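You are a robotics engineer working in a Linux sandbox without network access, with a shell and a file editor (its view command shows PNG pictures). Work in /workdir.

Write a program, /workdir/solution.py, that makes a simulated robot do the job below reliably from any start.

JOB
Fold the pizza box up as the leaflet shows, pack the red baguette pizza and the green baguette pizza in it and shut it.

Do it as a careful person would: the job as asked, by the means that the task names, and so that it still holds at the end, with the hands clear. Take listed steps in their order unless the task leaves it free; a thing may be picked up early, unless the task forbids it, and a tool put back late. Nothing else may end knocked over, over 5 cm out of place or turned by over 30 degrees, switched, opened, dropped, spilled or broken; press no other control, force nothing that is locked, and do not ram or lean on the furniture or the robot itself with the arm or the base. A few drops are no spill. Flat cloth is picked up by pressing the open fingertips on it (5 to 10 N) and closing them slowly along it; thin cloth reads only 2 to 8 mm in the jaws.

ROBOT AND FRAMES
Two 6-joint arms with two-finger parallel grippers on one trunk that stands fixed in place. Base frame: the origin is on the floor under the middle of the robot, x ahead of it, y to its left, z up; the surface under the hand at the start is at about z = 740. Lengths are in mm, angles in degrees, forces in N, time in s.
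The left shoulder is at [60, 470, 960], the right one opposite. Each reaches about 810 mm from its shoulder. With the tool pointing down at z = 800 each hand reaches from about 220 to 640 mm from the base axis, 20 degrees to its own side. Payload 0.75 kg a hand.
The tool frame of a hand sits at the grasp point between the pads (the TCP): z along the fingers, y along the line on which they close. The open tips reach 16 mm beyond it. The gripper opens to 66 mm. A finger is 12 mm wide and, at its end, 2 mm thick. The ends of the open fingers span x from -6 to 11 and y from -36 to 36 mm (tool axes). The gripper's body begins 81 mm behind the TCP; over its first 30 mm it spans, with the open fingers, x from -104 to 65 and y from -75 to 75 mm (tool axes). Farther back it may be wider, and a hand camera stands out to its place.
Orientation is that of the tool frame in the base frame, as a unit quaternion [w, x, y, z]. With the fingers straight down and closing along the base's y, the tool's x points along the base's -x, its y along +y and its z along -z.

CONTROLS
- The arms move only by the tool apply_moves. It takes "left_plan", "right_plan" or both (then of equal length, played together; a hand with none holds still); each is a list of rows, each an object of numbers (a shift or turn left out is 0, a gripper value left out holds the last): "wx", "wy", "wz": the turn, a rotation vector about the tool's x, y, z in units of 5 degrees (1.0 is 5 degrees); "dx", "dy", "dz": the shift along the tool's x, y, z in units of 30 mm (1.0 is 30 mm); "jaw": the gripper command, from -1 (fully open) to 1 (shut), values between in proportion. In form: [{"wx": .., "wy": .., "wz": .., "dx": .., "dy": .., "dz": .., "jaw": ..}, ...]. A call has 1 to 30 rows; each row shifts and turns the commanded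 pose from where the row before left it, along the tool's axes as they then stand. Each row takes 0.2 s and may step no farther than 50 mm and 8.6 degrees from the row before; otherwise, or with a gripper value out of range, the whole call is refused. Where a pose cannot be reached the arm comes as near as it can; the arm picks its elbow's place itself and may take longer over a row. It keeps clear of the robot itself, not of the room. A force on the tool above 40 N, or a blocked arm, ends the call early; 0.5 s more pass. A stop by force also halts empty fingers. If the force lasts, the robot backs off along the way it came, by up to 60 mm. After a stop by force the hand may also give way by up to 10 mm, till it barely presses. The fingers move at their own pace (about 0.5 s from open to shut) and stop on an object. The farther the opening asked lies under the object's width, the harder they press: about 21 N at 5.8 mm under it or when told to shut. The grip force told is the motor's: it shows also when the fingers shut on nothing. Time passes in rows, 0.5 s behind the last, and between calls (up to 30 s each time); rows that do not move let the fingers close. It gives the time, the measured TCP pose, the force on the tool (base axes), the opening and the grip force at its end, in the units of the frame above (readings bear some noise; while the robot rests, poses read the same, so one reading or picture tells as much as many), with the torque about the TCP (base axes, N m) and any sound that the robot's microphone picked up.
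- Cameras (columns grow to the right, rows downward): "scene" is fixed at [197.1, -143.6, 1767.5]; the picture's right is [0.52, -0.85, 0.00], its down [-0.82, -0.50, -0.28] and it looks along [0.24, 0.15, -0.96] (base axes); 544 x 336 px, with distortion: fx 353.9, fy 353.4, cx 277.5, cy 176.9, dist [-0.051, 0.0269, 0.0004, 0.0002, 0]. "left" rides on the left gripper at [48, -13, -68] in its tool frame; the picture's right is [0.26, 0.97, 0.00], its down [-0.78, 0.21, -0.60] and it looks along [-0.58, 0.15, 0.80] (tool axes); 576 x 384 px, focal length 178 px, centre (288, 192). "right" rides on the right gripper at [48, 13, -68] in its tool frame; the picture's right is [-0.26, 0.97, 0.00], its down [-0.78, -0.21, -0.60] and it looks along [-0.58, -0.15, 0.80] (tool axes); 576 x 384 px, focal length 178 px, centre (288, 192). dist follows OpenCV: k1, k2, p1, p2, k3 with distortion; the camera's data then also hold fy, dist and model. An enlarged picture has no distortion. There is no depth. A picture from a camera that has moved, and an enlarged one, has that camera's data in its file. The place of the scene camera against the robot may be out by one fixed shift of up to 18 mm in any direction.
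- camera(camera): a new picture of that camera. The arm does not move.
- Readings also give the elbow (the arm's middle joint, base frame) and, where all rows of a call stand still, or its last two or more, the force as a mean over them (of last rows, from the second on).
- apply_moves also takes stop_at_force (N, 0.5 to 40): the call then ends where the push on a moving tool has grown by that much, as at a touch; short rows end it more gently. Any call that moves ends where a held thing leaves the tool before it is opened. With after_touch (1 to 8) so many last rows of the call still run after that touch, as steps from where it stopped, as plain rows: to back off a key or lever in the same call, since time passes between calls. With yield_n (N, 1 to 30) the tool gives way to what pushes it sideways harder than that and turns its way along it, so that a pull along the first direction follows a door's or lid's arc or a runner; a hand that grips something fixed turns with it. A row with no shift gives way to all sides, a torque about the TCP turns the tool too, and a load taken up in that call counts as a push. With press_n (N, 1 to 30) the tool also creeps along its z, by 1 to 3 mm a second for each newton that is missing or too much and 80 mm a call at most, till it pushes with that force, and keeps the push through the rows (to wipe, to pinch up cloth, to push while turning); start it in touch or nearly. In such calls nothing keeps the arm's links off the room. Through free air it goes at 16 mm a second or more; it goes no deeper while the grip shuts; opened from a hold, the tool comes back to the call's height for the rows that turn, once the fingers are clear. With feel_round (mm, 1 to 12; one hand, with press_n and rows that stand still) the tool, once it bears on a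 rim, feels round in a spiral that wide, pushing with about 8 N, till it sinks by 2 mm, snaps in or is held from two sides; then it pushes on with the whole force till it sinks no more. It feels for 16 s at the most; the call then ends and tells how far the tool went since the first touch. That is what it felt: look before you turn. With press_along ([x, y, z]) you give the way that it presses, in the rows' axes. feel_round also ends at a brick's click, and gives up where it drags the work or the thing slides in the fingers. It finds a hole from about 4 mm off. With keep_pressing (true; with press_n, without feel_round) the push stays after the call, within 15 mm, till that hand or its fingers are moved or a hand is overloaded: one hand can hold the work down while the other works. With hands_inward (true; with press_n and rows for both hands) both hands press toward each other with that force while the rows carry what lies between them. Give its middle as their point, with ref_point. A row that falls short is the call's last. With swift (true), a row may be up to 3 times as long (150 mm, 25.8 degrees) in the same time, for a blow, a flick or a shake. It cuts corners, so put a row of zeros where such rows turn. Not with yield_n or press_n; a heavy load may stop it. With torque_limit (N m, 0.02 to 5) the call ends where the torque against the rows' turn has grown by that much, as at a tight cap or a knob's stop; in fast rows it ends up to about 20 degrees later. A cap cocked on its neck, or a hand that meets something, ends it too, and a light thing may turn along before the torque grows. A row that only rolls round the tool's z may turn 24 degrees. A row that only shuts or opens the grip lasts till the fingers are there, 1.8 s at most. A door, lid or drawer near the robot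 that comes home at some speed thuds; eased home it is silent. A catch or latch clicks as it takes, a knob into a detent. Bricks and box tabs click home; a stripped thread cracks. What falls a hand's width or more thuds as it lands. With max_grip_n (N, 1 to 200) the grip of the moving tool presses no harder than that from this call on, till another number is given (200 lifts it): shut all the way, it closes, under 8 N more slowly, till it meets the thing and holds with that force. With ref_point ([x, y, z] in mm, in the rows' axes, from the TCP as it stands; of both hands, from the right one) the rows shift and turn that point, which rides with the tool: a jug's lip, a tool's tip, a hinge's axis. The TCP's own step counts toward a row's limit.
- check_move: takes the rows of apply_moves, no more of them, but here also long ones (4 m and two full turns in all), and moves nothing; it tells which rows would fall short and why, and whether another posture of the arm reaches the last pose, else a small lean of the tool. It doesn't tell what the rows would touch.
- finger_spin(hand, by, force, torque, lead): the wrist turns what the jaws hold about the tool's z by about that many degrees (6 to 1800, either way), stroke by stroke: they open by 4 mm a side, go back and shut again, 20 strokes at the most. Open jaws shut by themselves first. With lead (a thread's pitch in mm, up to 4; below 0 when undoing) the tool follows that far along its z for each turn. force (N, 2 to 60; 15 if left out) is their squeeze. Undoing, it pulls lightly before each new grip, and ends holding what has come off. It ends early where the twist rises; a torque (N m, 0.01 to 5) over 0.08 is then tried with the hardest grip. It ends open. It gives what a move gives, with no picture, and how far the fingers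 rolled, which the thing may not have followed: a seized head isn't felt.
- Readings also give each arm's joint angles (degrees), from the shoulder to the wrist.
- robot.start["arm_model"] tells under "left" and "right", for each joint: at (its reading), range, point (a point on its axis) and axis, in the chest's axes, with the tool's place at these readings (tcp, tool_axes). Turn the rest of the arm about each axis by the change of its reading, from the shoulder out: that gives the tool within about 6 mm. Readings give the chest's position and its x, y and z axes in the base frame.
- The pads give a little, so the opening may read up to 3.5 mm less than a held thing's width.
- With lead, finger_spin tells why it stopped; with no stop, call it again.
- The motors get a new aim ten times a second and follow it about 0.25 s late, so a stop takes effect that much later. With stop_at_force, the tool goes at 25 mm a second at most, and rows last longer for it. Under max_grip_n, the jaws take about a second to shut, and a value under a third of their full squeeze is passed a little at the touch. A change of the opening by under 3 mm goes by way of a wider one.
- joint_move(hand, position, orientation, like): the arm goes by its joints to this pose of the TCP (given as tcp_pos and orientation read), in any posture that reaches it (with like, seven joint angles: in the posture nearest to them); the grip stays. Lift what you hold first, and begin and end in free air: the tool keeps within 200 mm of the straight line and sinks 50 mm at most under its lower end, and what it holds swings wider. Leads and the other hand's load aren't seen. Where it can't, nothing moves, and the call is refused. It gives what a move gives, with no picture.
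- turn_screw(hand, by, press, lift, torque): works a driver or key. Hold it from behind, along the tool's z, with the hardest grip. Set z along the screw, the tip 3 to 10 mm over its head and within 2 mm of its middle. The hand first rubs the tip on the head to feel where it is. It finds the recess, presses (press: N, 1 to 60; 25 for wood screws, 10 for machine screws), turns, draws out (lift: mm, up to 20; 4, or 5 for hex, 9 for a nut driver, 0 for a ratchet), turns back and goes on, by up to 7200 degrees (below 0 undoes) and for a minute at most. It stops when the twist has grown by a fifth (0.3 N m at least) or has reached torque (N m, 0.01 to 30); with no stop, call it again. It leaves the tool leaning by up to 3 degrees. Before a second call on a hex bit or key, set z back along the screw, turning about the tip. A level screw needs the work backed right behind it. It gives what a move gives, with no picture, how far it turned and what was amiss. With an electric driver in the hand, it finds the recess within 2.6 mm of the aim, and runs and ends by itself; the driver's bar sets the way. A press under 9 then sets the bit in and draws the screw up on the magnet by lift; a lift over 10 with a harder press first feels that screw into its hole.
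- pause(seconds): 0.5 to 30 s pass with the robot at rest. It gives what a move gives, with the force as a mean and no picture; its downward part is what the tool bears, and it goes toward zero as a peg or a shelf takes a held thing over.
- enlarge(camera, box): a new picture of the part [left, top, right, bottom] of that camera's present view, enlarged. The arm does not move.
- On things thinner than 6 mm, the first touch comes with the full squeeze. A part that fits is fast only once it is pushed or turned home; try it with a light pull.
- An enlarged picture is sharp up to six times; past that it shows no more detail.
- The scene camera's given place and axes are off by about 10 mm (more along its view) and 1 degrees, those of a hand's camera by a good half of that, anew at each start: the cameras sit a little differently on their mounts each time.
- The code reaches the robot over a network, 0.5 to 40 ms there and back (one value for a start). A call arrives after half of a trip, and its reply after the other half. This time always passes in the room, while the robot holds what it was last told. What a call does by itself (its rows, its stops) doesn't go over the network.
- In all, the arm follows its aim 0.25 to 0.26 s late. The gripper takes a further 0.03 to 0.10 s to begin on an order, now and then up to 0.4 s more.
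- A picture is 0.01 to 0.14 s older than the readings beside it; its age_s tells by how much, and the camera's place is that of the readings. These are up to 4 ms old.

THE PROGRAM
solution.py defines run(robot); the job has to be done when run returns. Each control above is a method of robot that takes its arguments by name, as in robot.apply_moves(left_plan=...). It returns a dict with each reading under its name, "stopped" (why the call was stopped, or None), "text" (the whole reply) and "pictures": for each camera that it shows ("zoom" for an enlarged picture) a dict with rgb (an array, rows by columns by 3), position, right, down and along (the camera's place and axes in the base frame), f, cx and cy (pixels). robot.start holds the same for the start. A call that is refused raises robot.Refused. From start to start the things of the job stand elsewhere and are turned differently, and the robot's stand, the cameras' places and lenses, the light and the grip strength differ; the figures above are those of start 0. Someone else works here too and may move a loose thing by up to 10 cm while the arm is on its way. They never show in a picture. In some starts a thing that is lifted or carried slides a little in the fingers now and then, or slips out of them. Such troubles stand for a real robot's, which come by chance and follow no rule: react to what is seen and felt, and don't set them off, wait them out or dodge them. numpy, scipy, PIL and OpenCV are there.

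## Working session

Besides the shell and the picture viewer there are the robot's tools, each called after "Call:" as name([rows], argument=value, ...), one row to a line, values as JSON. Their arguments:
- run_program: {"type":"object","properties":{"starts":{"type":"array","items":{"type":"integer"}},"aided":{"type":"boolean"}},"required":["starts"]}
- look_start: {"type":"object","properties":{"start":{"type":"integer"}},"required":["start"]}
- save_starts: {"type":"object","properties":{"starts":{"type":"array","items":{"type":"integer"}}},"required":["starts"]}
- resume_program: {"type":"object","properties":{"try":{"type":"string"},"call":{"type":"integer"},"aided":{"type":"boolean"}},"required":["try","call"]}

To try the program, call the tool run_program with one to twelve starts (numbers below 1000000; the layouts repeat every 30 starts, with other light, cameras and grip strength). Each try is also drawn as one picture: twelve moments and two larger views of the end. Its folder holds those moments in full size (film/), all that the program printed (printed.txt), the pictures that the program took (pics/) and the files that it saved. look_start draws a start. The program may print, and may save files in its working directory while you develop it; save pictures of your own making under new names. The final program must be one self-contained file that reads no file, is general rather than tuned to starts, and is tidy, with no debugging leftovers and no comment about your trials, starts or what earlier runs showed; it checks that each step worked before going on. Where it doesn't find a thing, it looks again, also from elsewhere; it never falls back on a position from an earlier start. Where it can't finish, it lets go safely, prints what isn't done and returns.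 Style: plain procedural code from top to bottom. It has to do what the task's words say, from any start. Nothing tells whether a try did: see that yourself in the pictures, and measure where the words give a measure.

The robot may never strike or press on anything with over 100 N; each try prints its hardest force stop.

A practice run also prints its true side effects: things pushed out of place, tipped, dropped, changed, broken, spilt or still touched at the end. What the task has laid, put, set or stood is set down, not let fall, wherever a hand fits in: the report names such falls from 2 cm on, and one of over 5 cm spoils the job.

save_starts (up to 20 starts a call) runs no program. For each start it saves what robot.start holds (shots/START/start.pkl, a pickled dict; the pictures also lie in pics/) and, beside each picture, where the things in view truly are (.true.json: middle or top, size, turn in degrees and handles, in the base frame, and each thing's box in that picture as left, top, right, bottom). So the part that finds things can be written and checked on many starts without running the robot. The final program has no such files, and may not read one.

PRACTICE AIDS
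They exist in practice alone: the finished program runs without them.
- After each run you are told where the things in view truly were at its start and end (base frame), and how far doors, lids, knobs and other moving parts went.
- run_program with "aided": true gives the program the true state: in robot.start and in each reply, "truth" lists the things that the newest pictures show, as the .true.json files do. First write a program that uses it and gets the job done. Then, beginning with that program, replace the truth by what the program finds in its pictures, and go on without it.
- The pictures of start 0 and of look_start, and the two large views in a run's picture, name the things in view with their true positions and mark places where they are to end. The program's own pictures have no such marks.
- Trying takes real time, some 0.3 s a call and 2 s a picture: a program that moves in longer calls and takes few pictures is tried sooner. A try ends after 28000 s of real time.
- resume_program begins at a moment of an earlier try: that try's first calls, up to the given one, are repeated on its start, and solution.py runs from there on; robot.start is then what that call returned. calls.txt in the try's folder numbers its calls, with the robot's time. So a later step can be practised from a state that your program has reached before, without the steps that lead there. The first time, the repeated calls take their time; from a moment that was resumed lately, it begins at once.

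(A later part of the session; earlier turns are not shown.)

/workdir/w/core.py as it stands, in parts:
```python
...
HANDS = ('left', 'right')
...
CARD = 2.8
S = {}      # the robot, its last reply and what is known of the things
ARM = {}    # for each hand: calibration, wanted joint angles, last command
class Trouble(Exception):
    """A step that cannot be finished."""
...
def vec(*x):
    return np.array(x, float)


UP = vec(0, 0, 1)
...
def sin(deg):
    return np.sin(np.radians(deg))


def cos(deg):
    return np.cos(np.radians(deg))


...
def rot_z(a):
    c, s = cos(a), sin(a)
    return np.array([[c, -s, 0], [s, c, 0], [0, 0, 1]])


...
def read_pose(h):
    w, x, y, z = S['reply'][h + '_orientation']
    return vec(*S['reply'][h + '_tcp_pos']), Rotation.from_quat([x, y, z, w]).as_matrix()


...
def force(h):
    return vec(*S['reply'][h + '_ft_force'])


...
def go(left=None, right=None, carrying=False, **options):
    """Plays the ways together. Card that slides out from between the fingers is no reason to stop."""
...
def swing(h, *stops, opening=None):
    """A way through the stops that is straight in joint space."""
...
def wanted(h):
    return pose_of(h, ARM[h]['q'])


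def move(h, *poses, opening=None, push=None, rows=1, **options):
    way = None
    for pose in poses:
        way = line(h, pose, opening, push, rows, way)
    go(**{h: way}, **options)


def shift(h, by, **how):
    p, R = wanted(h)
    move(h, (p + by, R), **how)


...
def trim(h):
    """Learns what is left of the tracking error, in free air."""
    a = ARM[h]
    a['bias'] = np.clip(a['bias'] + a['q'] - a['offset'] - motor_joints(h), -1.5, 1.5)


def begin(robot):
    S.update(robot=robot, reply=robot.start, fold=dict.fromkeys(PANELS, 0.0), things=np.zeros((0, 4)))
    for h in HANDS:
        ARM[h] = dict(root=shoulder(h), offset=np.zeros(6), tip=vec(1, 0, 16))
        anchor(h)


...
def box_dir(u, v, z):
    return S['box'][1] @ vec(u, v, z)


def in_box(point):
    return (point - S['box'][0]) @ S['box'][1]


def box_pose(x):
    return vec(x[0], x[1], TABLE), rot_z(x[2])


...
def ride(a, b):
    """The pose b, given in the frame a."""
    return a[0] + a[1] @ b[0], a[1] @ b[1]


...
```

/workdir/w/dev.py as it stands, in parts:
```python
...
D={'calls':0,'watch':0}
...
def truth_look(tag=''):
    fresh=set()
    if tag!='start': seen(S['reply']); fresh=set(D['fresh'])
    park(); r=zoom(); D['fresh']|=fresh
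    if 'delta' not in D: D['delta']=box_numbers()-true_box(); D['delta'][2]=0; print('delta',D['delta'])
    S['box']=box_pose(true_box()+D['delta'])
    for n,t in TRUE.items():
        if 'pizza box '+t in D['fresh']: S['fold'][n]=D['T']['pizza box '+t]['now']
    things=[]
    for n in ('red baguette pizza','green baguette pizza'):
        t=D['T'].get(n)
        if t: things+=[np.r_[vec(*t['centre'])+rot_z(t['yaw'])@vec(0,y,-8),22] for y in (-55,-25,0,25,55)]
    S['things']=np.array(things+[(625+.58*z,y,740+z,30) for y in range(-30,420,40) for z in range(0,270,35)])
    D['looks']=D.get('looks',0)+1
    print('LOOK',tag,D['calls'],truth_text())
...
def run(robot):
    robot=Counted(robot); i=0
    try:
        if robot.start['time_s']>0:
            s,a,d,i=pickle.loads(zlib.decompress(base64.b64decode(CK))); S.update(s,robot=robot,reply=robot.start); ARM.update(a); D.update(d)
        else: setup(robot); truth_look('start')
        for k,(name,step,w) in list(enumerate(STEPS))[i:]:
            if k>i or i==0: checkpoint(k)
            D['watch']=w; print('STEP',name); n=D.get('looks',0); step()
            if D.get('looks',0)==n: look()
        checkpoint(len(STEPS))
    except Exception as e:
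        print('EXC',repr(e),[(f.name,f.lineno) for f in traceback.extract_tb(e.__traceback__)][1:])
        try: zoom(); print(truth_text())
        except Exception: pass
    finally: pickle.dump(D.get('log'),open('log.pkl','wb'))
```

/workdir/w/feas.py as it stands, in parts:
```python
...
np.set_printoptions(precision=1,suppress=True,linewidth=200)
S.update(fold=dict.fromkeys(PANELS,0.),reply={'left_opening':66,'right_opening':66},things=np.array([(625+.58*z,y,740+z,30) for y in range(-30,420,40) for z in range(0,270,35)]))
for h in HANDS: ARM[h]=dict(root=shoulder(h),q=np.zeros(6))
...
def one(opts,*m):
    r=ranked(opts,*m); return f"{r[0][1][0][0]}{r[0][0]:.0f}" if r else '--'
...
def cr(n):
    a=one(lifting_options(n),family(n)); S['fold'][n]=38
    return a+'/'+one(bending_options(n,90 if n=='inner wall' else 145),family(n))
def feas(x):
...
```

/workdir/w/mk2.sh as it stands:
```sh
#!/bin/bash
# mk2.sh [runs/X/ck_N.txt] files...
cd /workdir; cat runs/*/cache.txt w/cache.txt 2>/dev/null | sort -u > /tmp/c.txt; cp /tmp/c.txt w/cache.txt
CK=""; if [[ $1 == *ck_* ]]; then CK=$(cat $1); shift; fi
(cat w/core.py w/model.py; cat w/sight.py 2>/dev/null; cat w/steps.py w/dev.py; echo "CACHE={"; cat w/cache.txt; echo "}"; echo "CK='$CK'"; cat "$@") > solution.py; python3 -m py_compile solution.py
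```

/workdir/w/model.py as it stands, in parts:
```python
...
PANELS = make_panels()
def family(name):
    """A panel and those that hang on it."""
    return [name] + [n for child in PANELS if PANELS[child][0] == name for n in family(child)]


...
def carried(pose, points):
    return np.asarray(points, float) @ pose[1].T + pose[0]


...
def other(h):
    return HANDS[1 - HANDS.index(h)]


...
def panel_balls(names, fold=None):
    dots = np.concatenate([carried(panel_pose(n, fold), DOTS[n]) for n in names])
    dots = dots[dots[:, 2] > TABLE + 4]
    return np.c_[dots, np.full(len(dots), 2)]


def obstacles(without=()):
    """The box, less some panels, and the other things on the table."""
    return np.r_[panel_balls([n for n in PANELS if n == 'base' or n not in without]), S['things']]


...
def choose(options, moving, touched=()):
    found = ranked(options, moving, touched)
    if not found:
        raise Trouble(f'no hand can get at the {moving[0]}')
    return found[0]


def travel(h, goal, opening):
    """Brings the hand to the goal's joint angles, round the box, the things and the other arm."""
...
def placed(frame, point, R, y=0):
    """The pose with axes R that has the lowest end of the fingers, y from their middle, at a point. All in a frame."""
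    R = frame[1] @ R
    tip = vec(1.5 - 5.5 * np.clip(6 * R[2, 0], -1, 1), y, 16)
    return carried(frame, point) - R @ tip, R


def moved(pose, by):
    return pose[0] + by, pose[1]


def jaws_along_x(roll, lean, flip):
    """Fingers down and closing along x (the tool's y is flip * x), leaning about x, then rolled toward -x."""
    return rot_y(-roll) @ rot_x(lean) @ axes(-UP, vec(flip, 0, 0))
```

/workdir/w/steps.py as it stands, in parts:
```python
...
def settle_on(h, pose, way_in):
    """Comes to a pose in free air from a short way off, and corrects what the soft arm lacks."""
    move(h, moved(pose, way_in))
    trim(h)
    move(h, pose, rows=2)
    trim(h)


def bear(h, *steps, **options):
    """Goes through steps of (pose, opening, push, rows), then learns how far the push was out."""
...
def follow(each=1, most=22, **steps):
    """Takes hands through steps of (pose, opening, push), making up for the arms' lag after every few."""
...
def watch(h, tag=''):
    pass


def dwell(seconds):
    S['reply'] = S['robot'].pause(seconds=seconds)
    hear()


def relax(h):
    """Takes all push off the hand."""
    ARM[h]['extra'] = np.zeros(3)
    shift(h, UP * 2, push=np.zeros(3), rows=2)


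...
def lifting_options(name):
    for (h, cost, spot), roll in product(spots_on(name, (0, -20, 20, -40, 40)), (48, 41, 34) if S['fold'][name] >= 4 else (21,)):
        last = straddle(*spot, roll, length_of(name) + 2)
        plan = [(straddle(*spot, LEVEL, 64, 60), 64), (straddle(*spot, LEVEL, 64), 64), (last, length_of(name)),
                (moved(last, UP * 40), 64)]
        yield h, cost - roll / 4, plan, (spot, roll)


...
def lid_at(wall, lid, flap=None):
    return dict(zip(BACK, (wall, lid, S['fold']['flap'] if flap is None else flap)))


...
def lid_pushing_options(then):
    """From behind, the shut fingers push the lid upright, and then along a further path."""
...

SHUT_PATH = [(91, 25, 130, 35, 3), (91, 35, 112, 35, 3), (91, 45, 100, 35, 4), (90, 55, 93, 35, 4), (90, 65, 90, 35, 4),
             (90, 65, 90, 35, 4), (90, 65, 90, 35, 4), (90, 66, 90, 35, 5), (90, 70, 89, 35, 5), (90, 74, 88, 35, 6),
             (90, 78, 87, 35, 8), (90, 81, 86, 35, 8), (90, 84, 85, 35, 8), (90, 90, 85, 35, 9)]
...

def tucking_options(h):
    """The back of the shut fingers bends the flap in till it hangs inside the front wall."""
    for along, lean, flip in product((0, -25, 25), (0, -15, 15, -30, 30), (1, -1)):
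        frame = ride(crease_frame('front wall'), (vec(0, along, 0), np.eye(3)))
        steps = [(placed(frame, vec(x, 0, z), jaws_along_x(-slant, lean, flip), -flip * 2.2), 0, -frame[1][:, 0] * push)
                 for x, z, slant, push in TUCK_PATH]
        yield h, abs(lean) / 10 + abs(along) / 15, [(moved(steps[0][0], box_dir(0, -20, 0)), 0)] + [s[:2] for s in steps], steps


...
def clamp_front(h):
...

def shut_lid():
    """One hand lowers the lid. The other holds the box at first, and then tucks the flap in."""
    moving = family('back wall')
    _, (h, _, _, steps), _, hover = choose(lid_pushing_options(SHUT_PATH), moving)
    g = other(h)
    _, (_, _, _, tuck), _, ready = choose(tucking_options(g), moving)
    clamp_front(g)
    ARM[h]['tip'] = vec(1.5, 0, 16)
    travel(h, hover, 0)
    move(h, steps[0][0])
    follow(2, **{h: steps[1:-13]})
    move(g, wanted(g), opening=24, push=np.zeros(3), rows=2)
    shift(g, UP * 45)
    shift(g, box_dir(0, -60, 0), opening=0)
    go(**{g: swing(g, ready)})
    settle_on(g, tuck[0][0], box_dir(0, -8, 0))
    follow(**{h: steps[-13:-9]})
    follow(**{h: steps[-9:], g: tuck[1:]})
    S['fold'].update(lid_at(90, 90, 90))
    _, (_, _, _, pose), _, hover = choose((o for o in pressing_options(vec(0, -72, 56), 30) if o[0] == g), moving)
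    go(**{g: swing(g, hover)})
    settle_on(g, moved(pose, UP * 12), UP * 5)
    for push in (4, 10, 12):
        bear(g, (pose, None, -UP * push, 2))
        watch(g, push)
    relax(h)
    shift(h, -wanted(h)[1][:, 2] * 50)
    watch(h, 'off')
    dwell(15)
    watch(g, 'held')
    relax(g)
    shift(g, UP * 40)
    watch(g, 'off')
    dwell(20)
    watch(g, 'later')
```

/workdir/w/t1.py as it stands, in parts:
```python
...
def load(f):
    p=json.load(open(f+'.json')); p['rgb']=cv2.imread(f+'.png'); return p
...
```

```bash
cd /workdir; python3 - <<'E'
import json,glob,numpy as np
for s in range(30):
    T={}
    for f in glob.glob(f'shots/{s}/pics/*.true.json'):
        t=json.load(open(f)); t=t['things'] if isinstance(t,dict) else t
        T.update({x['name']:x for x in t})
    o=[]
    for n in ('red baguette pizza','green baguette pizza'):
        if n not in T: o.append('?'); continue
        c=np.array(T[n]['centre'][:2]); d=c-(60,-470); a=np.radians(T[n]['yaw']); L=np.array([-np.sin(a),np.cos(a)])
        o.append(f"{c.astype(int)} yaw {T[n]['yaw']:4.0f} r={np.linalg.norm(d):.0f} off={np.degrees(np.arccos(abs(L@d)/np.linalg.norm(d))):.0f} rl={np.linalg.norm(c-(60,470)):.0f}")
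    b=T['pizza box']; print(s,b['centre'][:2],b['yaw'],*o,sep=' | ')
E
```

```text
0 | [417.0, 54.0] | 12.0 | [ 440 -222] yaw  101 r=454 off=22 rl=789 | [ 450 -290] yaw   96 r=430 off=19 rl=854
1 | [397.0, 144.0] | -18.0 | [ 487 -152] yaw   91 r=532 off=36 rl=754 | [ 485 -220] yaw   86 r=493 off=34 rl=810
2 | [354.0, 122.0] | -10.0 | [ 568 -178] yaw  -81 r=586 off=21 rl=823 | [ 561 -110] yaw  -86 r=617 off=32 rl=766
3 | [385.0, 139.0] | 23.0 | [ 452 -130] yaw   92 r=519 off=39 rl=717 | [ 451 -198] yaw   87 r=476 off=38 rl=774
4 | [350.0, 154.0] | 17.0 | [ 501 -138] yaw  115 r=552 off=12 rl=751 | [ 527 -201] yaw  110 r=539 off=10 rl=818
5 | [336.0, -21.0] | -2.0 | [ 342 -296] yaw  105 r=331 off=17 rl=816 | [ 356 -362] yaw  100 r=315 off=10 rl=883
6 | [484.0, 218.0] | -5.0 | [ 408 -109] yaw    5 r=501 off=49 rl=676 | [ 340 -110] yaw    0 r=456 off=38 rl=644
7 | [454.0, 203.0] | 0.0 | [377 -86] yaw   63 r=498 off=77 rl=640 | [ 342 -145] yaw   58 r=430 off=81 rl=677
8 | [409.0, 123.0] | -4.0 | [ 485 -225] yaw    1 r=491 off=61 rl=815 | [ 417 -222] yaw   -4 r=435 off=51 rl=779
9 | [494.0, 224.0] | 12.0 | [402 -88] yaw   88 r=513 off=50 rl=654 | [ 396 -155] yaw   83 r=461 off=50 rl=710
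10 | [375.0, 142.0] | 12.0 | [ 425 -188] yaw  -88 r=461 off=36 rl=752 | [ 427 -120] yaw  -93 r=507 off=47 rl=695
11 | [393.0, 154.0] | -21.0 | [ 489 -135] yaw   78 r=544 off=50 rl=742 | [ 471 -201] yaw   73 r=491 off=50 rl=787
12 | [377.0, 116.0] | -8.0 | [ 392 -172] yaw   84 r=446 off=48 rl=723 | [ 381 -239] yaw   79 r=395 off=47 rl=778
13 | [483.0, 198.0] | -6.0 | [ 549 -104] yaw   90 r=611 off=37 rl=754 | [ 545 -172] yaw   85 r=569 off=37 rl=805
14 | [380.0, 130.0] | 35.0 | [ 354 -154] yaw   99 r=432 off=38 rl=690 | [ 362 -221] yaw   94 r=391 off=36 rl=754
15 | [362.0, 83.0] | 6.0 | [ 530 -154] yaw  122 r=566 off=2 rl=781 | [ 563 -214] yaw  117 r=564 off=0 rl=849
16 | [396.0, 220.0] | 18.0 | [ 526 -116] yaw   10 r=585 off=63 rl=749 | [ 458 -125] yaw    5 r=527 off=54 rl=716
17 | [348.0, 57.0] | -12.0 | [ 404 -217] yaw   92 r=427 off=34 rl=768 | [ 403 -285] yaw   87 r=390 off=31 rl=829
18 | [335.0, 122.0] | 5.0 | [ 360 -152] yaw   83 r=437 off=54 rl=691 | [ 348 -219] yaw   78 r=382 off=53 rl=747
19 | [433.0, 90.0] | 4.0 | [ 528 -293] yaw  -67 r=500 off=2 rl=895 | [ 504 -229] yaw  -72 r=505 off=10 rl=828
20 | [514.0, 245.0] | -17.0 | [394 -65] yaw   96 r=525 off=44 rl=631 | [ 398 -133] yaw   91 r=477 off=44 rl=691
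21 | [493.0, 181.0] | -18.0 | [ 501 -133] yaw  103 r=555 off=24 rl=747 | [ 513 -200] yaw   98 r=527 off=23 rl=809
22 | [382.0, 96.0] | 2.0 | [ 612 -184] yaw  -52 r=622 off=11 rl=856 | [ 573 -129] yaw  -57 r=616 off=1 rl=789
23 | [368.0, 83.0] | 25.0 | [ 487 -228] yaw  124 r=491 off=4 rl=818 | [ 522 -286] yaw  119 r=497 off=7 rl=886
24 | [373.0, 101.0] | -18.0 | [ 488 -137] yaw  112 r=542 off=16 rl=743 | [ 510 -201] yaw  107 r=524 off=14 rl=808
25 | [361.0, 79.0] | -14.0 | [ 549 -278] yaw   53 r=525 off=58 rl=894 | [ 506 -330] yaw   48 r=467 off=59 rl=916
26 | [356.0, 86.0] | 18.0 | [ 513 -253] yaw  -77 r=502 off=13 rl=853 | [ 501 -187] yaw  -82 r=524 off=25 rl=791
27 | [476.0, 216.0] | -18.0 | [379 -83] yaw  105 r=502 off=36 rl=638 | [ 393 -150] yaw  100 r=462 off=34 rl=704
28 | [427.0, 247.0] | -8.0 | [406 -94] yaw   95 r=511 off=42 rl=662 | [ 408 -162] yaw   90 r=465 off=42 rl=721
29 | [426.0, 96.0] | -13.0 | [ 553 -252] yaw   75 r=539 off=39 rl=874 | [ 532 -317] yaw   70 r=496 off=38 rl=918
```

```bash
cd /workdir; python3 - <<'E'
s=open('w/steps.py').read()
a=s.index("def shut_lid(")
s=s[:a]+'''def shut_lid():
    """One hand lowers the lid. The other holds the box at first, and then tucks the flap in."""
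    moving = family('back wall')
    _, (h, _, _, steps), _, hover = choose(lid_pushing_options(SHUT_PATH), moving)
    g = other(h)
    _, (_, _, _, tuck), _, ready = choose(tucking_options(g), moving)
    clamp_front(g)
    ARM[h]['tip'] = vec(1.5, 0, 16)
    travel(h, hover, 0)
    move(h, steps[0][0])
    follow(2, **{h: steps[1:-13]})
    move(g, wanted(g), opening=24, push=np.zeros(3), rows=2)
    shift(g, UP * 45)
    shift(g, box_dir(0, -60, 0), opening=0)
    go(**{g: swing(g, ready)})
    settle_on(g, tuck[0][0], box_dir(0, -8, 0))
    follow(**{h: steps[-13:-9]})
    follow(**{h: steps[-9:] + steps[-1:], g: tuck[1:]})
    S['fold'].update(lid_at(90, 90, 90))
    dwell(15)
    watch(h, 'held')
    relax(h)
    shift(h, -wanted(h)[1][:, 2] * 50)
    watch(h, 'off')


# ---------------------------------------------------------------- the pizzas
# A pizza's frame lies in the middle of its underside, with x across it and y along it.

PLACES = [(vec(s * 31, 2, CARD), rot_z(0)) for s in (1, -1)] + [(vec(0, 2 + s * 31, CARD), rot_z(90)) for s in (1, -1)]


def carrying_options(pizza, place):
    for h, lean, roll, flip, about in product(HANDS, (0, -12, 12, -24, 24, -36, 36), (0, -8, 8), (1, -1), (0, 180)):
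        take, put = (placed(frame, vec(0, 7 * np.tan(np.radians(lean)), 3 + abs(roll) / 2), jaws_along_x(roll, lean, flip))
                     for frame in (pizza, ride(S['box'], (place[0], place[1] @ rot_z(about)))))
        plan = [(moved(take, UP * 85), 58), (take, 58), (moved(take, UP * 85), 43), (moved(put, UP * 95), 43), (put, 54)]
        yield h, abs(lean) / 10 + abs(roll), plan, None


def holding_pizza(h):
    if not 34 < S['reply'][h + '_opening'] < 48:
        raise Trouble('the pizza is not in the fingers')


def pack(name, place):
    _, (h, _, plan, _), _, hover = choose(carrying_options(S['pizzas'][name], place), ['base'], ['pizzas'])
    take, lifted, over, put = (pose for pose, _ in plan[1:])
    ARM[h]['tip'] = vec(1.5, 0, 16)
    travel(h, hover, 58)
    settle_on(h, moved(take, UP * 22), UP * 10)
    move(h, take, rows=3)
    watch(h, 'down')
    move(h, take, opening=0, rows=8, max_grip_n=12)
    watch(h, 'grip')
    holding_pizza(h)
    move(h, moved(take, UP * 10), lifted, rows=3, carrying=True)
    watch(h, 'up')
    move(h, over, rows=8, carrying=True)
    trim(h)
    holding_pizza(h)
    move(h, moved(put, UP * 12), rows=5, carrying=True)
    trim(h)
    watch(h, 'low')
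    for push in (2, 6):
        bear(h, (put, None, -UP * push, 3))
        watch(h, 'set')
    move(h, put, opening=54, push=np.zeros(3), rows=3, max_grip_n=200)
    shift(h, UP * 80, rows=4)
    ARM[h]['extra'] = np.zeros(3)
'''
open('w/steps.py','w').write(s)
s=open('w/model.py').read()
s=s.replace('''    return np.r_[panel_balls([n for n in PANELS if n == 'base' or n not in without]), S['things']]''','''    pizzas = [(*carried(pizza, (x, y, 8)), 11) for pizza in S['pizzas'].values() for x in (-11, 11) for y in range(-60, 61, 15)]
    return np.r_[panel_balls([n for n in PANELS if n == 'base' or n not in without]), S['things'],
                 np.reshape([] if 'pizzas' in without else pizzas, (-1, 4))]''')
open('w/model.py','w').write(s)
s=open('w/core.py').read()
s=s.replace("things=np.zeros((0, 4)))","things=np.zeros((0, 4)), pizzas={})")
open('w/core.py','w').write(s)
s=open('w/dev.py').read()
s=s.replace('''        if t: things+=[np.r_[vec(*t['centre'])+rot_z(t['yaw'])@vec(0,y,-8),22] for y in (-55,-25,0,25,55)]''','''        if t: S.setdefault('pizzas',{})[n.split()[0]]=(vec(*t['centre'])+np.r_[D['delta'][:2],-9],rot_z(t['yaw'])); print(n,in_box(S['pizzas'][n.split()[0]][0]),t['yaw'],t['tilt']) if D['watch'] else 0''')
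s=s.replace("ARM.update(a); D.update(d)\n","ARM.update(a); D.update(d); S.setdefault('pizzas',{})\n")
open('w/dev.py','w').write(s)
E
cat > w/e25.py <<'E'
STEPS=[('',None,0)]*26+[('look',look,1),('red',lambda:pack('red',PLACES[0]),1),('green',lambda:pack('green',PLACES[1]),1),('shut',shut_lid,0)]
E
w/mk2.sh runs/078_start22/ck_586.txt w/e25.py
```

```text
(no output)
```

Call:
resume_program(try="078_start22", call=586, aided=true)

```text
start 22: the program ran to its end; ended at 1194 s after 63 calls; force stops 0; side effects: pizza box lid is still touched; picture: runs/081_start22/film.png
truly, at the start (base frame, mm): pizza box middle [382.0, 96.0, 741.0], turned 2.0 degrees; red baguette pizza middle [612.0, -184.0, 761.0], turned -52.0 degrees; pizza box inside top [382.0, 98.0, 743.0], turned 2.0 degrees; green baguette pizza middle [573.0, -129.0, 761.0], turned -57.0 degrees; pizza box left back ear middle [260.0, 215.0, 741.0], turned to 0.0 degrees (shut 90.0, open 0.0); pizza box left side middle [264.0, 92.0, 741.0], turned to -0.0 degrees (shut 90.0, open 0.0); pizza box back wall middle [378.0, 219.0, 741.0], turned to -0.0 degrees (shut 90.0, open 0.0); pizza box left lid wing middle [267.0, 337.0, 741.0], turned to 0.0 degrees (shut 90.0, open 0.0); pizza box lid middle [375.0, 337.0, 741.0], turned to 0.0 degrees (shut 90.0, open 0.0); pizza box right back ear middle [496.0, 222.0, 741.0], turned to 0.0 degrees (shut 90.0, open 0.0); pizza box right side middle [500.0, 99.0, 741.0], turned to 0.0 degrees (shut 90.0, open 0.0); pizza box left front ear middle [267.0, -30.0, 741.0], turned to -0.0 degrees (shut 90.0, open 0.0); pizza box front wall middle [385.0, -27.0, 741.0], turned to -0.0 degrees (shut 90.0, open 0.0); pizza box wall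 top middle [386.0, -57.0, 741.0], turned to -0.0 degrees (shut 90.0, open 0.0); pizza box right lid wing middle [483.0, 344.0, 741.0], turned to 0.0 degrees (shut 90.0, open 0.0); pizza box inner wall middle [387.0, -87.0, 741.0], turned to -0.0 degrees (shut 90.0, open 0.0)
truly, at the end (base frame, mm): pizza box middle [420.0, 94.0, 741.0], turned 0.0 degrees; pizza box inside top [420.0, 95.0, 743.0], turned 0.0 degrees; pizza box lid middle [420.0, 100.0, 815.0], turned to 76.2 degrees (shut 90.0, open 0.0); pizza box wall top middle [420.0, 0.0, 795.0], turned to 88.3 degrees (shut 90.0, open 0.0); pizza box lid flap middle [420.0, 3.0, 816.0], turned to 80.9 degrees (shut 90.0, open 0.0); pizza box front wall middle [420.0, -3.0, 768.0], turned to 89.4 degrees (shut 90.0, open 0.0); pizza box inner wall middle [420.0, 4.0, 769.0], turned to 90.9 degrees (shut 90.0, open 0.0); pizza box right lid wing middle [508.0, 92.0, 796.0], turned to 87.6 degrees (shut 90.0, open 0.0); pizza box left lid wing middle [332.0, 92.0, 796.0], turned to 87.8 degrees (shut 90.0, open 0.0); pizza box right side middle [512.0, 94.0, 768.0], turned to 89.1 degrees (shut 90.0, open 0.0); pizza box back wall middle [420.0, 190.0, 768.0], turned to 90.6 degrees (shut 90.0, open 0.0); pizza box left side middle [328.0, 94.0, 768.0], turned to 89.4 degrees (shut 90.0, open 0.0); pizza box right back ear middle [483.0, 184.0, 768.0], turned to 95.4 degrees (shut 90.0, open 0.0); pizza box left back ear middle [358.0, 184.0, 768.0], turned to 94.7 degrees (shut 90.0, open 0.0); serving board middle [593.0, -157.0, 746.0], turned -55.0 degrees; red napkin middle [386.0, -402.0, 757.0], its own corners [[403.0, -472.0, 741.0], [484.0, -377.0, 764.0], [423.0, -279.0, 741.0], [307.0, -412.0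, 741.0]], 34% lying open
truly, parts that move: pizza box left back ear turns from 90 (shut) to 0 (open) degrees: 0 at the start, 0 to 94.8 on the way, 94.7 at the end; pizza box left side turns from 90 (shut) to 0 (open) degrees: -0 at the start, -0 to 89.4 on the way, 89.4 at the end; pizza box back wall turns from 90 (shut) to 0 (open) degrees: -0 at the start, -0 to 90.6 on the way, 90.6 at the end; pizza box left lid wing turns from 90 (shut) to 0 (open) degrees: 0 at the start, 0 to 87.8 on the way, 87.8 at the end; pizza box lid turns from 90 (shut) to 0 (open) degrees: 0 at the start, 0 to 77.8 on the way, 76.2 at the end; pizza box right back ear turns from 90 (shut) to 0 (open) degrees: 0 at the start, 0 to 95.4 on the way, 95.4 at the end; pizza box right side turns from 90 (shut) to 0 (open) degrees: 0 at the start, 0 to 89.2 on the way, 89.1 at the end; pizza box left front ear turns from 90 (shut) to 0 (open) degrees: -0 at the start, -0 to -0 on the way, -0 at the end
STEP look
red baguette pizza [ 182.5 -269.    12. ] -52.0 0
green baguette pizza [ 145.3 -212.7   12. ] -57.0 0
LOOK  587 [421, 79, 741] 2.0 ns=89? fs=89? nfe=90? ffe=90? nbe=95 fbe=95 F=90? T=90? I=90? B=38 lid=8 nw=86 fw=83 flap=62
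[ck 27 call 588] STEP red
  r down 191,-262,19 e -1,-1,-1 f -3,-1,1 o 58,0 
  r grip 192,-261,20 e -2,-2,-2 f -1,-2,1 o 42,13 
  r up 189,-263,95 e 1,-1,8 f 1,0,-2 o 42,12 
  r low 26,13,18 e 5,-2,3 f -3,-4,1 o 42,13 
  r set 31,13,10 e 0,-1,-1 f -4,-5,4 o 42,12 
  r set 31,13,10 e -1,-2,-1 f 0,2,8 o 42,12 
red baguette pizza [31.9 -3.   3. ] 3.0 0
green baguette pizza [ 145.6 -213.5   12. ] -57.0 0
LOOK  602 [421, 80, 741] 2.0 ns=89 fs=89 nfe=90? ffe=90? nbe=95 fbe=95 F=90 T=90 I=90 B=38 lid=7 nw=86 fw=83 flap=62
[ck 28 call 603] STEP green
  r down 153,-209,18 e 0,0,0 f -1,-2,0 o 58,0 
  r grip 153,-207,17 e -1,-2,0 f 0,0,2 o 42,12 
  r up 154,-206,101 e -1,-3,1 f 0,1,-2 o 42,12 
  r low -30,9,18 e -1,1,2 f 0,0,0 o 42,12 
  r set -32,9,8 e 1,1,0 f 0,-2,3 o 42,12 
  r set -32,10,7 e 1,0,1 f -3,-3,8 o 42,13 
red baguette pizza [32. -2.  3.] 3.0 0
green baguette pizza [-32.  -1.   3.] 3.0 0
LOOK  617 [422, 80, 741] 2.0 ns=89 fs=89 nfe=90? ffe=90? nbe=95 fbe=95 F=90 T=90 I=90 B=38 lid=7 nw=86 fw=83 flap=62
[ck 29 call 618] STEP shut
EXC Trouble('the left hand is caught') [('shut_lid', 1317), ('follow', 792)]
[420, 94, 741] 0.0 ns=89 fs=89 nfe=90? ffe=90? nbe=95 fbe=95 F=89 T=88 I=91 B=91 lid=76 nw=88 fw=88 flap=81
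```

```bash
cd /workdir; cat > w/lg3.py <<'E'
import pickle,sys,numpy as np
exec(open('/workdir/w/core.py').read())
np.set_printoptions(precision=0,suppress=True,linewidth=200)
import glob
L=pickle.load(open(glob.glob(f'/workdir/runs/{sys.argv[1]}*/log.pkl')[0],'rb'))
for a,r,b in L[int(sys.argv[2]):int(sys.argv[3]) if len(sys.argv)>3 else None]:
    S['reply']=r; o=[]
    for h in HANDS:
        p,R=read_pose(h); o+=[h[0],(p+R@a[h][2]-b[0])@b[1],'f',force(h)@b[1],'p',a[h][1]@b[1],'o%.0f'%r[h+'_opening']]
    print(r['time_s'],*o,(r['stopped'] or '')[:50])
E
python3 w/lg3.py 081 -12; python3 w/lg3.py 080 -27 -12
```

```text
1183.7 l [  3.  35. 146.] f [ 0. -0.  2.] p [ 0. -2. -2.] o0 r [  -5. -128.   98.] f [-3. -2.  0.] p [0. 0. 0.] o0 
1184.6 l [  1.  28. 123.] f [1. 0. 3.] p [ 0. -3. -3.] o0 r [  -5. -128.   99.] f [-3. -2.  0.] p [0. 0. 0.] o0 
1185.5 l [  0.  24. 108.] f [-0. -1.  4.] p [ 0. -2. -3.] o0 r [  -5. -128.   99.] f [-2. -2. -0.] p [0. 0. 0.] o0 
1186.5 l [ 2. 19. 92.] f [-3.  1.  2.] p [ 0. -2. -4.] o0 r [  -5. -128.   99.] f [-2. -2. -0.] p [0. 0. 0.] o0 
1187.4 l [ 3. 18. 92.] f [-2.  1.  1.] p [ 0. -2. -4.] o0 r [  -4. -102.  101.] f [-3. -2. -1.] p [0. 0. 0.] o0 
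1188.3 l [ 3. 18. 92.] f [-1.  1.  2.] p [ 0. -2. -4.] o0 r [ -4. -87.  96.] f [ 1. -2.  1.] p [0. 3. 0.] o0 
1189.2 l [ 3. 18. 92.] f [-1.  2.  2.] p [-0. -2. -5.] o0 r [ -9. -72.  88.] f [ 2. -2.  1.] p [-0.  5.  0.] o0 
1190.1 l [ 5. 17. 89.] f [-0.  2.  2.] p [ 0. -2. -5.] o0 r [-12. -71.  76.] f [-0. -0.  1.] p [-0.  5.  0.] o0 
1191.0 l [ 6. 15. 82.] f [1. 0. 2.] p [-0. -2. -6.] o0 r [-11. -74.  63.] f [-1. -0.  2.] p [-0.  5.  0.] o0 
1191.9 l [ 6. 16. 81.] f [-0.  3. 11.] p [-0. -2. -8.] o0 r [ -9. -77.  59.] f [-1. -3.  5.] p [-0.  5.  0.] o0 
1192.8 l [ 6. 14. 80.] f [-4.  6. 20.] p [ 0. -1. -8.] o0 r [ -6. -80.  55.] f [-1. -2.  3.] p [-0.  5.  0.] o0 
1193.8 l [ 6. 13. 80.] f [-5. 10. 28.] p [-0. -1. -8.] o0 r [   3. -124.   55.] f [ 3.  2. -1.] p [0. 0. 0.] o0 
1126.5 l [  1.  35. 145.] f [-0.  1.  3.] p [ 0. -2. -2.] o0 r [  -4. -128.   99.] f [-2. -2. -0.] p [0. 0. 0.] o0 
1127.4 l [  2.  27. 123.] f [1. 0. 3.] p [-0. -3. -3.] o0 r [  -4. -128.   99.] f [-3. -3.  0.] p [0. 0. 0.] o0 
1128.3 l [  2.  24. 109.] f [0. 0. 4.] p [-0. -2. -3.] o0 r [  -4. -127.   99.] f [-2. -1. -0.] p [0. 0. 0.] o0 
1129.2 l [ 2. 18. 93.] f [-3.  1.  3.] p [ 0. -2. -4.] o0 r [  -4. -127.   99.] f [-1. -2.  1.] p [0. 0. 0.] o0 
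1130.1 l [ 3. 18. 93.] f [-3.  2.  3.] p [ 0. -2. -4.] o0 r [  -2. -104.   98.] f [-3. -4.  0.] p [0. 0. 0.] o0 
1131.0 l [ 4. 19. 94.] f [-4.  4.  8.] p [ 0. -2. -4.] o0 r [ -1. -92.  90.] f [ 2. -3. -2.] p [-0.  3.  0.] o0 
1132.0 l [ 4. 17. 95.] f [-2.  3.  9.] p [ 0. -2. -5.] o0 r [ -5. -75.  85.] f [ 2. -2. -2.] p [0. 5. 0.] o0 
1132.9 l [ 4. 15. 91.] f [-2.  2.  8.] p [ 0. -2. -5.] o0 r [-10. -72.  77.] f [ 2. -1. -0.] p [0. 5. 0.] o0 
1133.8 l [ 4. 15. 83.] f [-1.  2.  9.] p [-0. -2. -6.] o0 r [-13. -74.  61.] f [-1. -1. -2.] p [0. 5. 0.] o0 
1134.7 l [ 4. 16. 72.] f [-0.  2.  8.] p [-0. -2. -8.] o0 r [-11. -76.  55.] f [ 0. -2. -2.] p [0. 5. 0.] o0 
1135.6 l [ 4. 17. 68.] f [1. 1. 8.] p [ 0. -1. -8.] o0 r [ -9. -80.  53.] f [-2. -4. -1.] p [0. 5. 0.] o0 
1136.5 l [-0. 20. 58.] f [ 1. -2.  2.] p [-0. -1. -8.] o0 r [  -1. -118.   63.] f [ 3.  1. -1.] p [0. 0. 0.] o0 
1137.4 l [-1. 19. 54.] f [-3.  2. 12.] p [ 0. -0. -9.] o0 r [  -4. -124.   73.] f [ 3.  4. -1.] p [0. 0. 0.] o0 
1141.8 l [-1. 19. 55.] f [-2.  3. 12.] p [ 0. -0. -9.] o0 r [  2. -59.  88.] f [-1.  0. -2.] p [0. 0. 0.] o0 
1142.5 l [-0. 19. 55.] f [-2.  2. 10.] p [ 0. -0. -9.] o0 r [  2. -58.  80.] f [ 0. -1.  0.] p [0. 0. 0.] o0 
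```

```bash
cd /workdir; python3 - <<'E'
s=open('w/steps.py').read()
a=s.index("SHUT_PATH = ["); b=s.index("def tucking_options(")
s=s[:a]+'''SHUT_PATH = [(91, 25, 130, 35, 3), (91, 35, 112, 35, 3), (91, 45, 100, 35, 4), (90, 55, 93, 35, 4), (90, 65, 88, 35, 4),
             (90, 65, 88, 35, 4), (90, 66, 88, 35, 4), (90, 67, 88, 35, 5), (90, 71, 87, 35, 6), (90, 75, 86, 35, 7),
             (90, 79, 85, 35, 8), (90, 82, 85, 35, 8), (90, 85, 85, 35, 8), (90, 90, 85, 35, 9)]
TUCK_PATH = [  # the fingertips' place before and over the front wall, their slant and their push
    (34, 86, 28, 0), (10, 85, 28, 0), (-5, 80, 30, 2), (-18, 75, 34, 3), (-17, 68, 38, 3), (-16, 63, 40, 3),
    (-15, 61, 42, 3), (-14, 61, 42, 3), (20, 70, 42, 0), (30, 80, 42, 0)]


'''+s[b:]
open('w/steps.py','w').write(s)
E
cat > w/e25.py <<'E'
def off(dy):
    S['box']=moved(S['box'],vec(0,dy,0))
STEPS=[('',None,0)]*29+[('shut',lambda:(off(4),shut_lid()),1)]
E
w/mk2.sh runs/081_start22/ck_618.txt w/e25.py
```

```text
(no output)
```

Call:
resume_program(try="081_start22", call=618, aided=true)

```text
start 22: the program ran to its end; ended at 1222 s after 39 calls; force stops 0; side effects: none; picture: runs/082_start22/film.png
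truly, at the start (base frame, mm): pizza box middle [382.0, 96.0, 741.0], turned 2.0 degrees; red baguette pizza middle [612.0, -184.0, 761.0], turned -52.0 degrees; pizza box inside top [382.0, 98.0, 743.0], turned 2.0 degrees; green baguette pizza middle [573.0, -129.0, 761.0], turned -57.0 degrees; pizza box left back ear middle [260.0, 215.0, 741.0], turned to 0.0 degrees (shut 90.0, open 0.0); pizza box left side middle [264.0, 92.0, 741.0], turned to -0.0 degrees (shut 90.0, open 0.0); pizza box back wall middle [378.0, 219.0, 741.0], turned to -0.0 degrees (shut 90.0, open 0.0); pizza box left lid wing middle [267.0, 337.0, 741.0], turned to 0.0 degrees (shut 90.0, open 0.0); pizza box lid middle [375.0, 337.0, 741.0], turned to 0.0 degrees (shut 90.0, open 0.0); pizza box right back ear middle [496.0, 222.0, 741.0], turned to 0.0 degrees (shut 90.0, open 0.0); pizza box right side middle [500.0, 99.0, 741.0], turned to 0.0 degrees (shut 90.0, open 0.0); pizza box left front ear middle [267.0, -30.0, 741.0], turned to -0.0 degrees (shut 90.0, open 0.0); pizza box front wall middle [385.0, -27.0, 741.0], turned to -0.0 degrees (shut 90.0, open 0.0); pizza box wall top middle [386.0, -57.0, 741.0], turned to -0.0 degrees (shut 90.0, open 0.0); pizza box right lid wing middle [483.0, 344.0, 741.0], turned to 0.0 degrees (shut 90.0, open 0.0); pizza box inner wall middle [387.0, -87.0, 741.0], turned to -0.0 degrees (shut 90.0, open 0.0)
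truly, at the end (base frame, mm): pizza box middle [424.0, 82.0, 741.0], turned 2.0 degrees; pizza box inside top [424.0, 84.0, 743.0], turned 2.0 degrees; red napkin middle [386.0, -402.0, 757.0], its own corners [[403.0, -472.0, 741.0], [484.0, -377.0, 764.0], [423.0, -279.0, 741.0], [307.0, -412.0, 741.0]], 34% lying open; pizza box left back ear middle [359.0, 174.0, 768.0], turned to 90.5 degrees (shut 90.0, open 0.0); brown pot lid middle [441.0, 652.0, 747.0], turned 90.0 degrees; pizza box back wall middle [421.0, 179.0, 768.0], turned to 88.6 degrees (shut 90.0, open 0.0); yellow dish cloth middle [614.0, -403.0, 754.0], its own corners [[714.0, -404.0, 751.0], [663.0, -365.0, 741.0], [511.0, -377.0, 741.0], [633.0, -517.0, 742.0]], 37% lying open; pizza box right back ear middle [484.0, 177.0, 768.0], turned to 90.6 degrees (shut 90.0, open 0.0); blue pot lid middle [536.0, 652.0, 747.0], turned 90.0 degrees; brown pot lid middle [441.0, 740.0, 747.0], turned 90.0 degrees; pizza box lid middle [424.0, 89.0, 791.0], turned to 93.5 degrees (shut 90.0, open 0.0); pizza box left lid wing middle [336.0, 83.0, 770.0], turned to 88.1 degrees (shut 90.0, open 0.0); pizza box left side middle [332.0, 80.0, 768.0], turned to 89.6 degrees (shut 90.0, open 0.0); red pot lid middle [536.0, 740.0, 747.0], turned 90.0 degrees
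truly, parts that move: pizza box left back ear turns from 90 (shut) to 0 (open) degrees: 0 at the start, 0 to 94.8 on the way, 90.5 at the end; pizza box left side turns from 90 (shut) to 0 (open) degrees: -0 at the start, -0 to 89.6 on the way, 89.6 at the end; pizza box back wall turns from 90 (shut) to 0 (open) degrees: -0 at the start, -0 to 90.6 on the way, 88.6 at the end; pizza box left lid wing turns from 90 (shut) to 0 (open) degrees: 0 at the start, 0 to 88.1 on the way, 88.1 at the end; pizza box lid turns from 90 (shut) to 0 (open) degrees: 0 at the start, 0 to 93.6 on the way, 93.5 at the end; pizza box right back ear turns from 90 (shut) to 0 (open) degrees: 0 at the start, 0 to 95.4 on the way, 90.6 at the end; pizza box right side turns from 90 (shut) to 0 (open) degrees: 0 at the start, 0 to 89.6 on the way, 89.6 at the end; pizza box left front ear turns from 90 (shut) to 0 (open) degrees: -0 at the start, -0 to -0 on the way, -0 at the end
STEP shut
  r clamps 4,-94,19 e 1,1,4 f -2,-4,5 o 9,26 
  l  -2,188,200 e 2,4,0 f 0,1,-2 o 0,20 B=59 lid=10
  l  -2,82,221 e 2,1,-1 f -3,2,0 o 0,21 B=84 lid=14
  l  0,40,173 e 0,0,-2 f 0,1,2 o 0,20 B=91 lid=25
  l  0,32,146 e 0,0,0 f 1,-1,3 o 0,20 lid=36
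  l  -1,25,124 e 1,0,0 f 1,0,4 o 0,20 lid=46 fw=86
  l  -1,21,107 e 1,1,2 f 0,-1,3 o 0,21 lid=55 nw=87
  l  -1,19,90 e 1,-1,3 f -1,0,3 o 0,20 lid=66 fw=87
  l  -1,19,89 e 1,-1,3 f 0,0,2 o 0,20 
  r  5,-109,87 e 0,0,0 f -2,-2,1 o 0,18 
  l  0,19,90 e 0,-1,1 f -3,5,6 o 0,20 flap=81
  r  6,-98,78 e -1,4,3 f -2,-6,-2 o 0,18 
  l  1,18,91 e -1,-1,-1 f -4,6,5 o 0,20 flap=103
  r  7,-83,74 e -2,1,2 f 1,-2,-1 o 0,18 
  l  3,14,87 e -3,1,-3 f -2,3,9 o 0,20 lid=68 flap=113
  r  2,-78,70 e 3,-4,-1 f 1,-2,-2 o 0,18 
  l  3,13,79 e -3,1,-1 f -1,2,6 o 0,21 lid=75 flap=115
  r  1,-80,64 e 4,-3,0 f 0,-2,0 o 0,18 
  l  3,14,73 e -3,0,-1 f 1,1,6 o 0,20 nbe=92 fbe=92 B=87 lid=82 flap=111
  r  3,-82,63 e 2,-2,-1 f 0,-3,-1 o 0,18 
  l  2,15,66 e -2,-2,2 f 1,1,5 o 0,20 nbe=89 fbe=89 lid=87 flap=101
  r  6,-87,61 e -1,2,1 f 1,-2,1 o 0,18 
  l  2,15,60 e -2,-2,2 f 2,0,4 o 0,20 lid=90 flap=89
  r  9,-120,71 e -4,1,0 f 2,2,0 o 0,19 
  l  2,14,54 e -2,-1,2 f 1,1,5 o 0,20 lid=94 flap=86
  r  5,-129,80 e 1,0,1 f 1,1,-1 o 0,18 
  l  1,14,54 e -1,-1,2 f 1,2,6 o 0,21 
  r  5,-129,80 e 1,0,1 f 2,1,-2 o 0,18 
  l held 1,14,54 e -1,-1,2 f 0,2,7 o 0,21 B=89
  l off -3,41,100 e 3,0,-1 f 2,-1,-1 o 0,20 
red baguette pizza [31.9 -4.   3. ] 2.0 0
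green baguette pizza [-31.1  -2.1   3. ] 3.0 0
LOOK  656 [424, 82, 741] 2.0 ns=90 fs=90 nfe=90? ffe=90? nbe=90 fbe=91 F=90 T=88 I=91 B=89 lid=94 nw=88 fw=88 flap=86
[ck 30 call 657]
```

```bash
cd /workdir; sed -i "s/reply={'left_opening':66,'right_opening':66},/reply={'left_opening':66,'right_opening':66},pizzas={},/" w/feas.py; cat > /tmp/t2.py <<'E'
import json,glob
__name__='x'
exec(open('/workdir/w/feas.py').read())
for s in range(30):
    t=json.load(open(glob.glob(f'/workdir/shots/{s}/pics/*scene.true.json')[0])); t=t['things'] if isinstance(t,dict) else t
    b=[x for x in t if x['name']=='pizza box'][0]
    c=json.load(open([f for f in glob.glob(f'/workdir/shots/{s}/pics/*scene.json')][0]))
    S['box']=box_pose((*b['centre'][:2],b['yaw'])); o=[]; t0=time.time()
    for n in ('far side','near side'):
        F=S['fold']=dict.fromkeys(PANELS,0.); a=one(lifting_options(n),family(n)); F[n]=6; o.append(a+'/'+cr(n))
    print(s,b['centre'][:2],b['yaw'],*o,'cam',np.round(c['position']),round(time.time()-t0,1),[x['name'] for x in t if 'pizza' not in x['name']],flush=True)
E
python3 /tmp/t2.py; cat w/top.py
```

```text
0 [417.0, 54.0] 12.0 l14/l20/l9 l17/l22/l9 cam [ 197. -144. 1768.] 2.2 ['red napkin', 'serving board', 'yellow dish cloth']
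1 [397.0, 144.0] -18.0 l14/l16/l4 l17/l24/l11 cam [  57.  -12. 2048.] 2.2 ['serving board']
2 [354.0, 122.0] -10.0 l17/l22/l12 --/--/l-3 cam [  18.  147. 1732.] 2.4 ['serving board', 'red napkin']
3 [385.0, 139.0] 23.0 l17/l24/l12 l17/l24/l12 cam [ 184.   87. 1781.] 2.8 ['serving board']
4 [350.0, 154.0] 17.0 l17/l24/l12 r4/l9/l-1 cam [ 181.  240. 1793.] 4.0 ['serving board']
5 [336.0, -21.0] -2.0 r15/r21/r11 --/--/-- cam [  66. -108. 2076.] 2.7 ['serving board', 'red napkin', 'yellow dish cloth']
6 [484.0, 218.0] -5.0 --/--/-- l17/l24/l7 cam [ 275.  500. 1703.] 2.0 ['serving board', 'red napkin']
7 [454.0, 203.0] 0.0 --/--/-- l17/l24/l11 cam [-133. 1092. 1544.] 2.7 ['serving board', 'red napkin', 'yellow dish cloth']
8 [409.0, 123.0] -4.0 l14/l19/l9 l17/l24/l11 cam [ 260.  -68. 1742.] 2.8 ['serving board', 'red napkin']
9 [494.0, 224.0] 12.0 --/--/-- l17/l24/l9 cam [  84.  116. 1721.] 2.0 ['serving board', 'red napkin']
10 [375.0, 142.0] 12.0 l17/l24/l12 l15/l22/l11 cam [ 217.    1. 1762.] 2.4 ['serving board']
11 [393.0, 154.0] -21.0 l16/l17/l6 l17/l24/l12 cam [ 205.   52. 1746.] 2.8 ['serving board', 'red napkin']
12 [377.0, 116.0] -8.0 l16/l21/l11 l13/l20/l11 cam [  74.   -4. 1715.] 3.3 ['serving board', 'red napkin', 'yellow dish cloth']
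13 [483.0, 198.0] -6.0 --/--/-- l17/l23/l6 cam [ 123. -276. 1904.] 1.9 ['red napkin', 'divider']
14 [380.0, 130.0] 35.0 l17/l24/l12 l17/l24/l12 cam [ 117.   23. 1801.] 3.0 ['serving board', 'red napkin']
15 [362.0, 83.0] 6.0 l17/l24/l12 --/--/r-5 cam [ 269.  -10. 1771.] 3.2 ['serving board']
16 [396.0, 220.0] 18.0 l17/l24/l12 l17/l24/l12 cam [ 198.   75. 1778.] 4.1 ['serving board', 'red napkin']
17 [348.0, 57.0] -12.0 l14/r18/l10 --/--/-- cam [ -12.   19. 2081.] 4.0 ['serving board', 'red napkin']
18 [335.0, 122.0] 5.0 l17/l24/l12 --/--/-- cam [ 123.  222. 1783.] 3.4 ['serving board']
19 [433.0, 90.0] 4.0 l12/l13/l4 l17/l23/l8 cam [  87.  160. 1723.] 2.1 []
20 [514.0, 245.0] -17.0 --/--/-- l17/l22/l-2 cam [ 298.  232. 1784.] 3.0 ['serving board']
21 [493.0, 181.0] -18.0 --/--/-- l17/l22/l-3 cam [-186. -604. 2054.] 1.8 []
22 [382.0, 96.0] 2.0 l16/l23/l12 l14/l20/l11 cam [ 238.  -90. 1951.] 3.2 []
23 [368.0, 83.0] 25.0 l17/l24/l12 l17/l24/l10 cam [   1.  112. 1749.] 3.2 ['serving board']
24 [373.0, 101.0] -18.0 l14/r17/r6 l16/l23/l10 cam [ 162.   75. 1732.] 3.0 []
25 [361.0, 79.0] -14.0 l14/l17/l7 l9/l15/l6 cam [  82.   50. 1762.] 2.6 ['serving board', 'red napkin']
26 [356.0, 86.0] 18.0 l17/l24/l12 r12/r15/l3 cam [  30.  104. 1736.] 2.1 ['serving board']
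27 [476.0, 216.0] -18.0 --/--/-- l17/l24/l4 cam [ 191. -164. 2003.] 1.6 ['divider', 'divider stand', 'divider']
28 [427.0, 247.0] -8.0 l17/l21/l10 l17/l24/l12 cam [ 324.  487. 1730.] 1.9 ['serving board', 'red napkin']
29 [426.0, 96.0] -13.0 l2/l5/l-1 l17/l22/l5 cam [-103. -332. 1469.] 2.2 ['serving board', 'red napkin']
import pickle,numpy as np,cv2,sys
sys.path.insert(0,'w'); from lib import project
o=[]
for s in map(int,sys.argv[1:]):
    p=pickle.load(open(f'shots/{s}/start.pkl','rb'))['pictures']['scene']
    X,Y=np.meshgrid(np.arange(900,100,-4.),np.arange(900,-600,-4.),indexing='ij')
    uv=project(p,np.c_[X.ravel(),Y.ravel(),np.full(X.size,740.)]).reshape(*X.shape,2).astype(np.float32)
    im=cv2.remap(np.ascontiguousarray(p['rgb'][...,::-1]),uv[...,0],uv[...,1],cv2.INTER_LINEAR)
    for x in (200,300,400,600): cv2.line(im,(0,(900-x)//4),(6,(900-x)//4),(0,255,255)); cv2.line(im,(368,(900-x)//4),(374,(900-x)//4),(0,255,255))
    cv2.line(im,(225,190),(225,200),(0,255,255)); cv2.putText(im,str(s),(8,14),0,.5,(0,255,255)); o.append(im)
while len(o)%4: o.append(o[0]*0)
cv2.imwrite('w/t.png',np.vstack([np.hstack(o[i:i+4]) for i in range(0,len(o),4)]))
```

```bash
cd /workdir; python3 w/top.py 0 1 2 3 4 5 6 7 8 9 10 11 12 13 14 15; cp w/t.png w/t1.png; python3 w/top.py 16 17 18 19 20 21 22 23 24 25 26 27 28 29; cp w/t.png w/t2.png
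```

```text
(no output)
```

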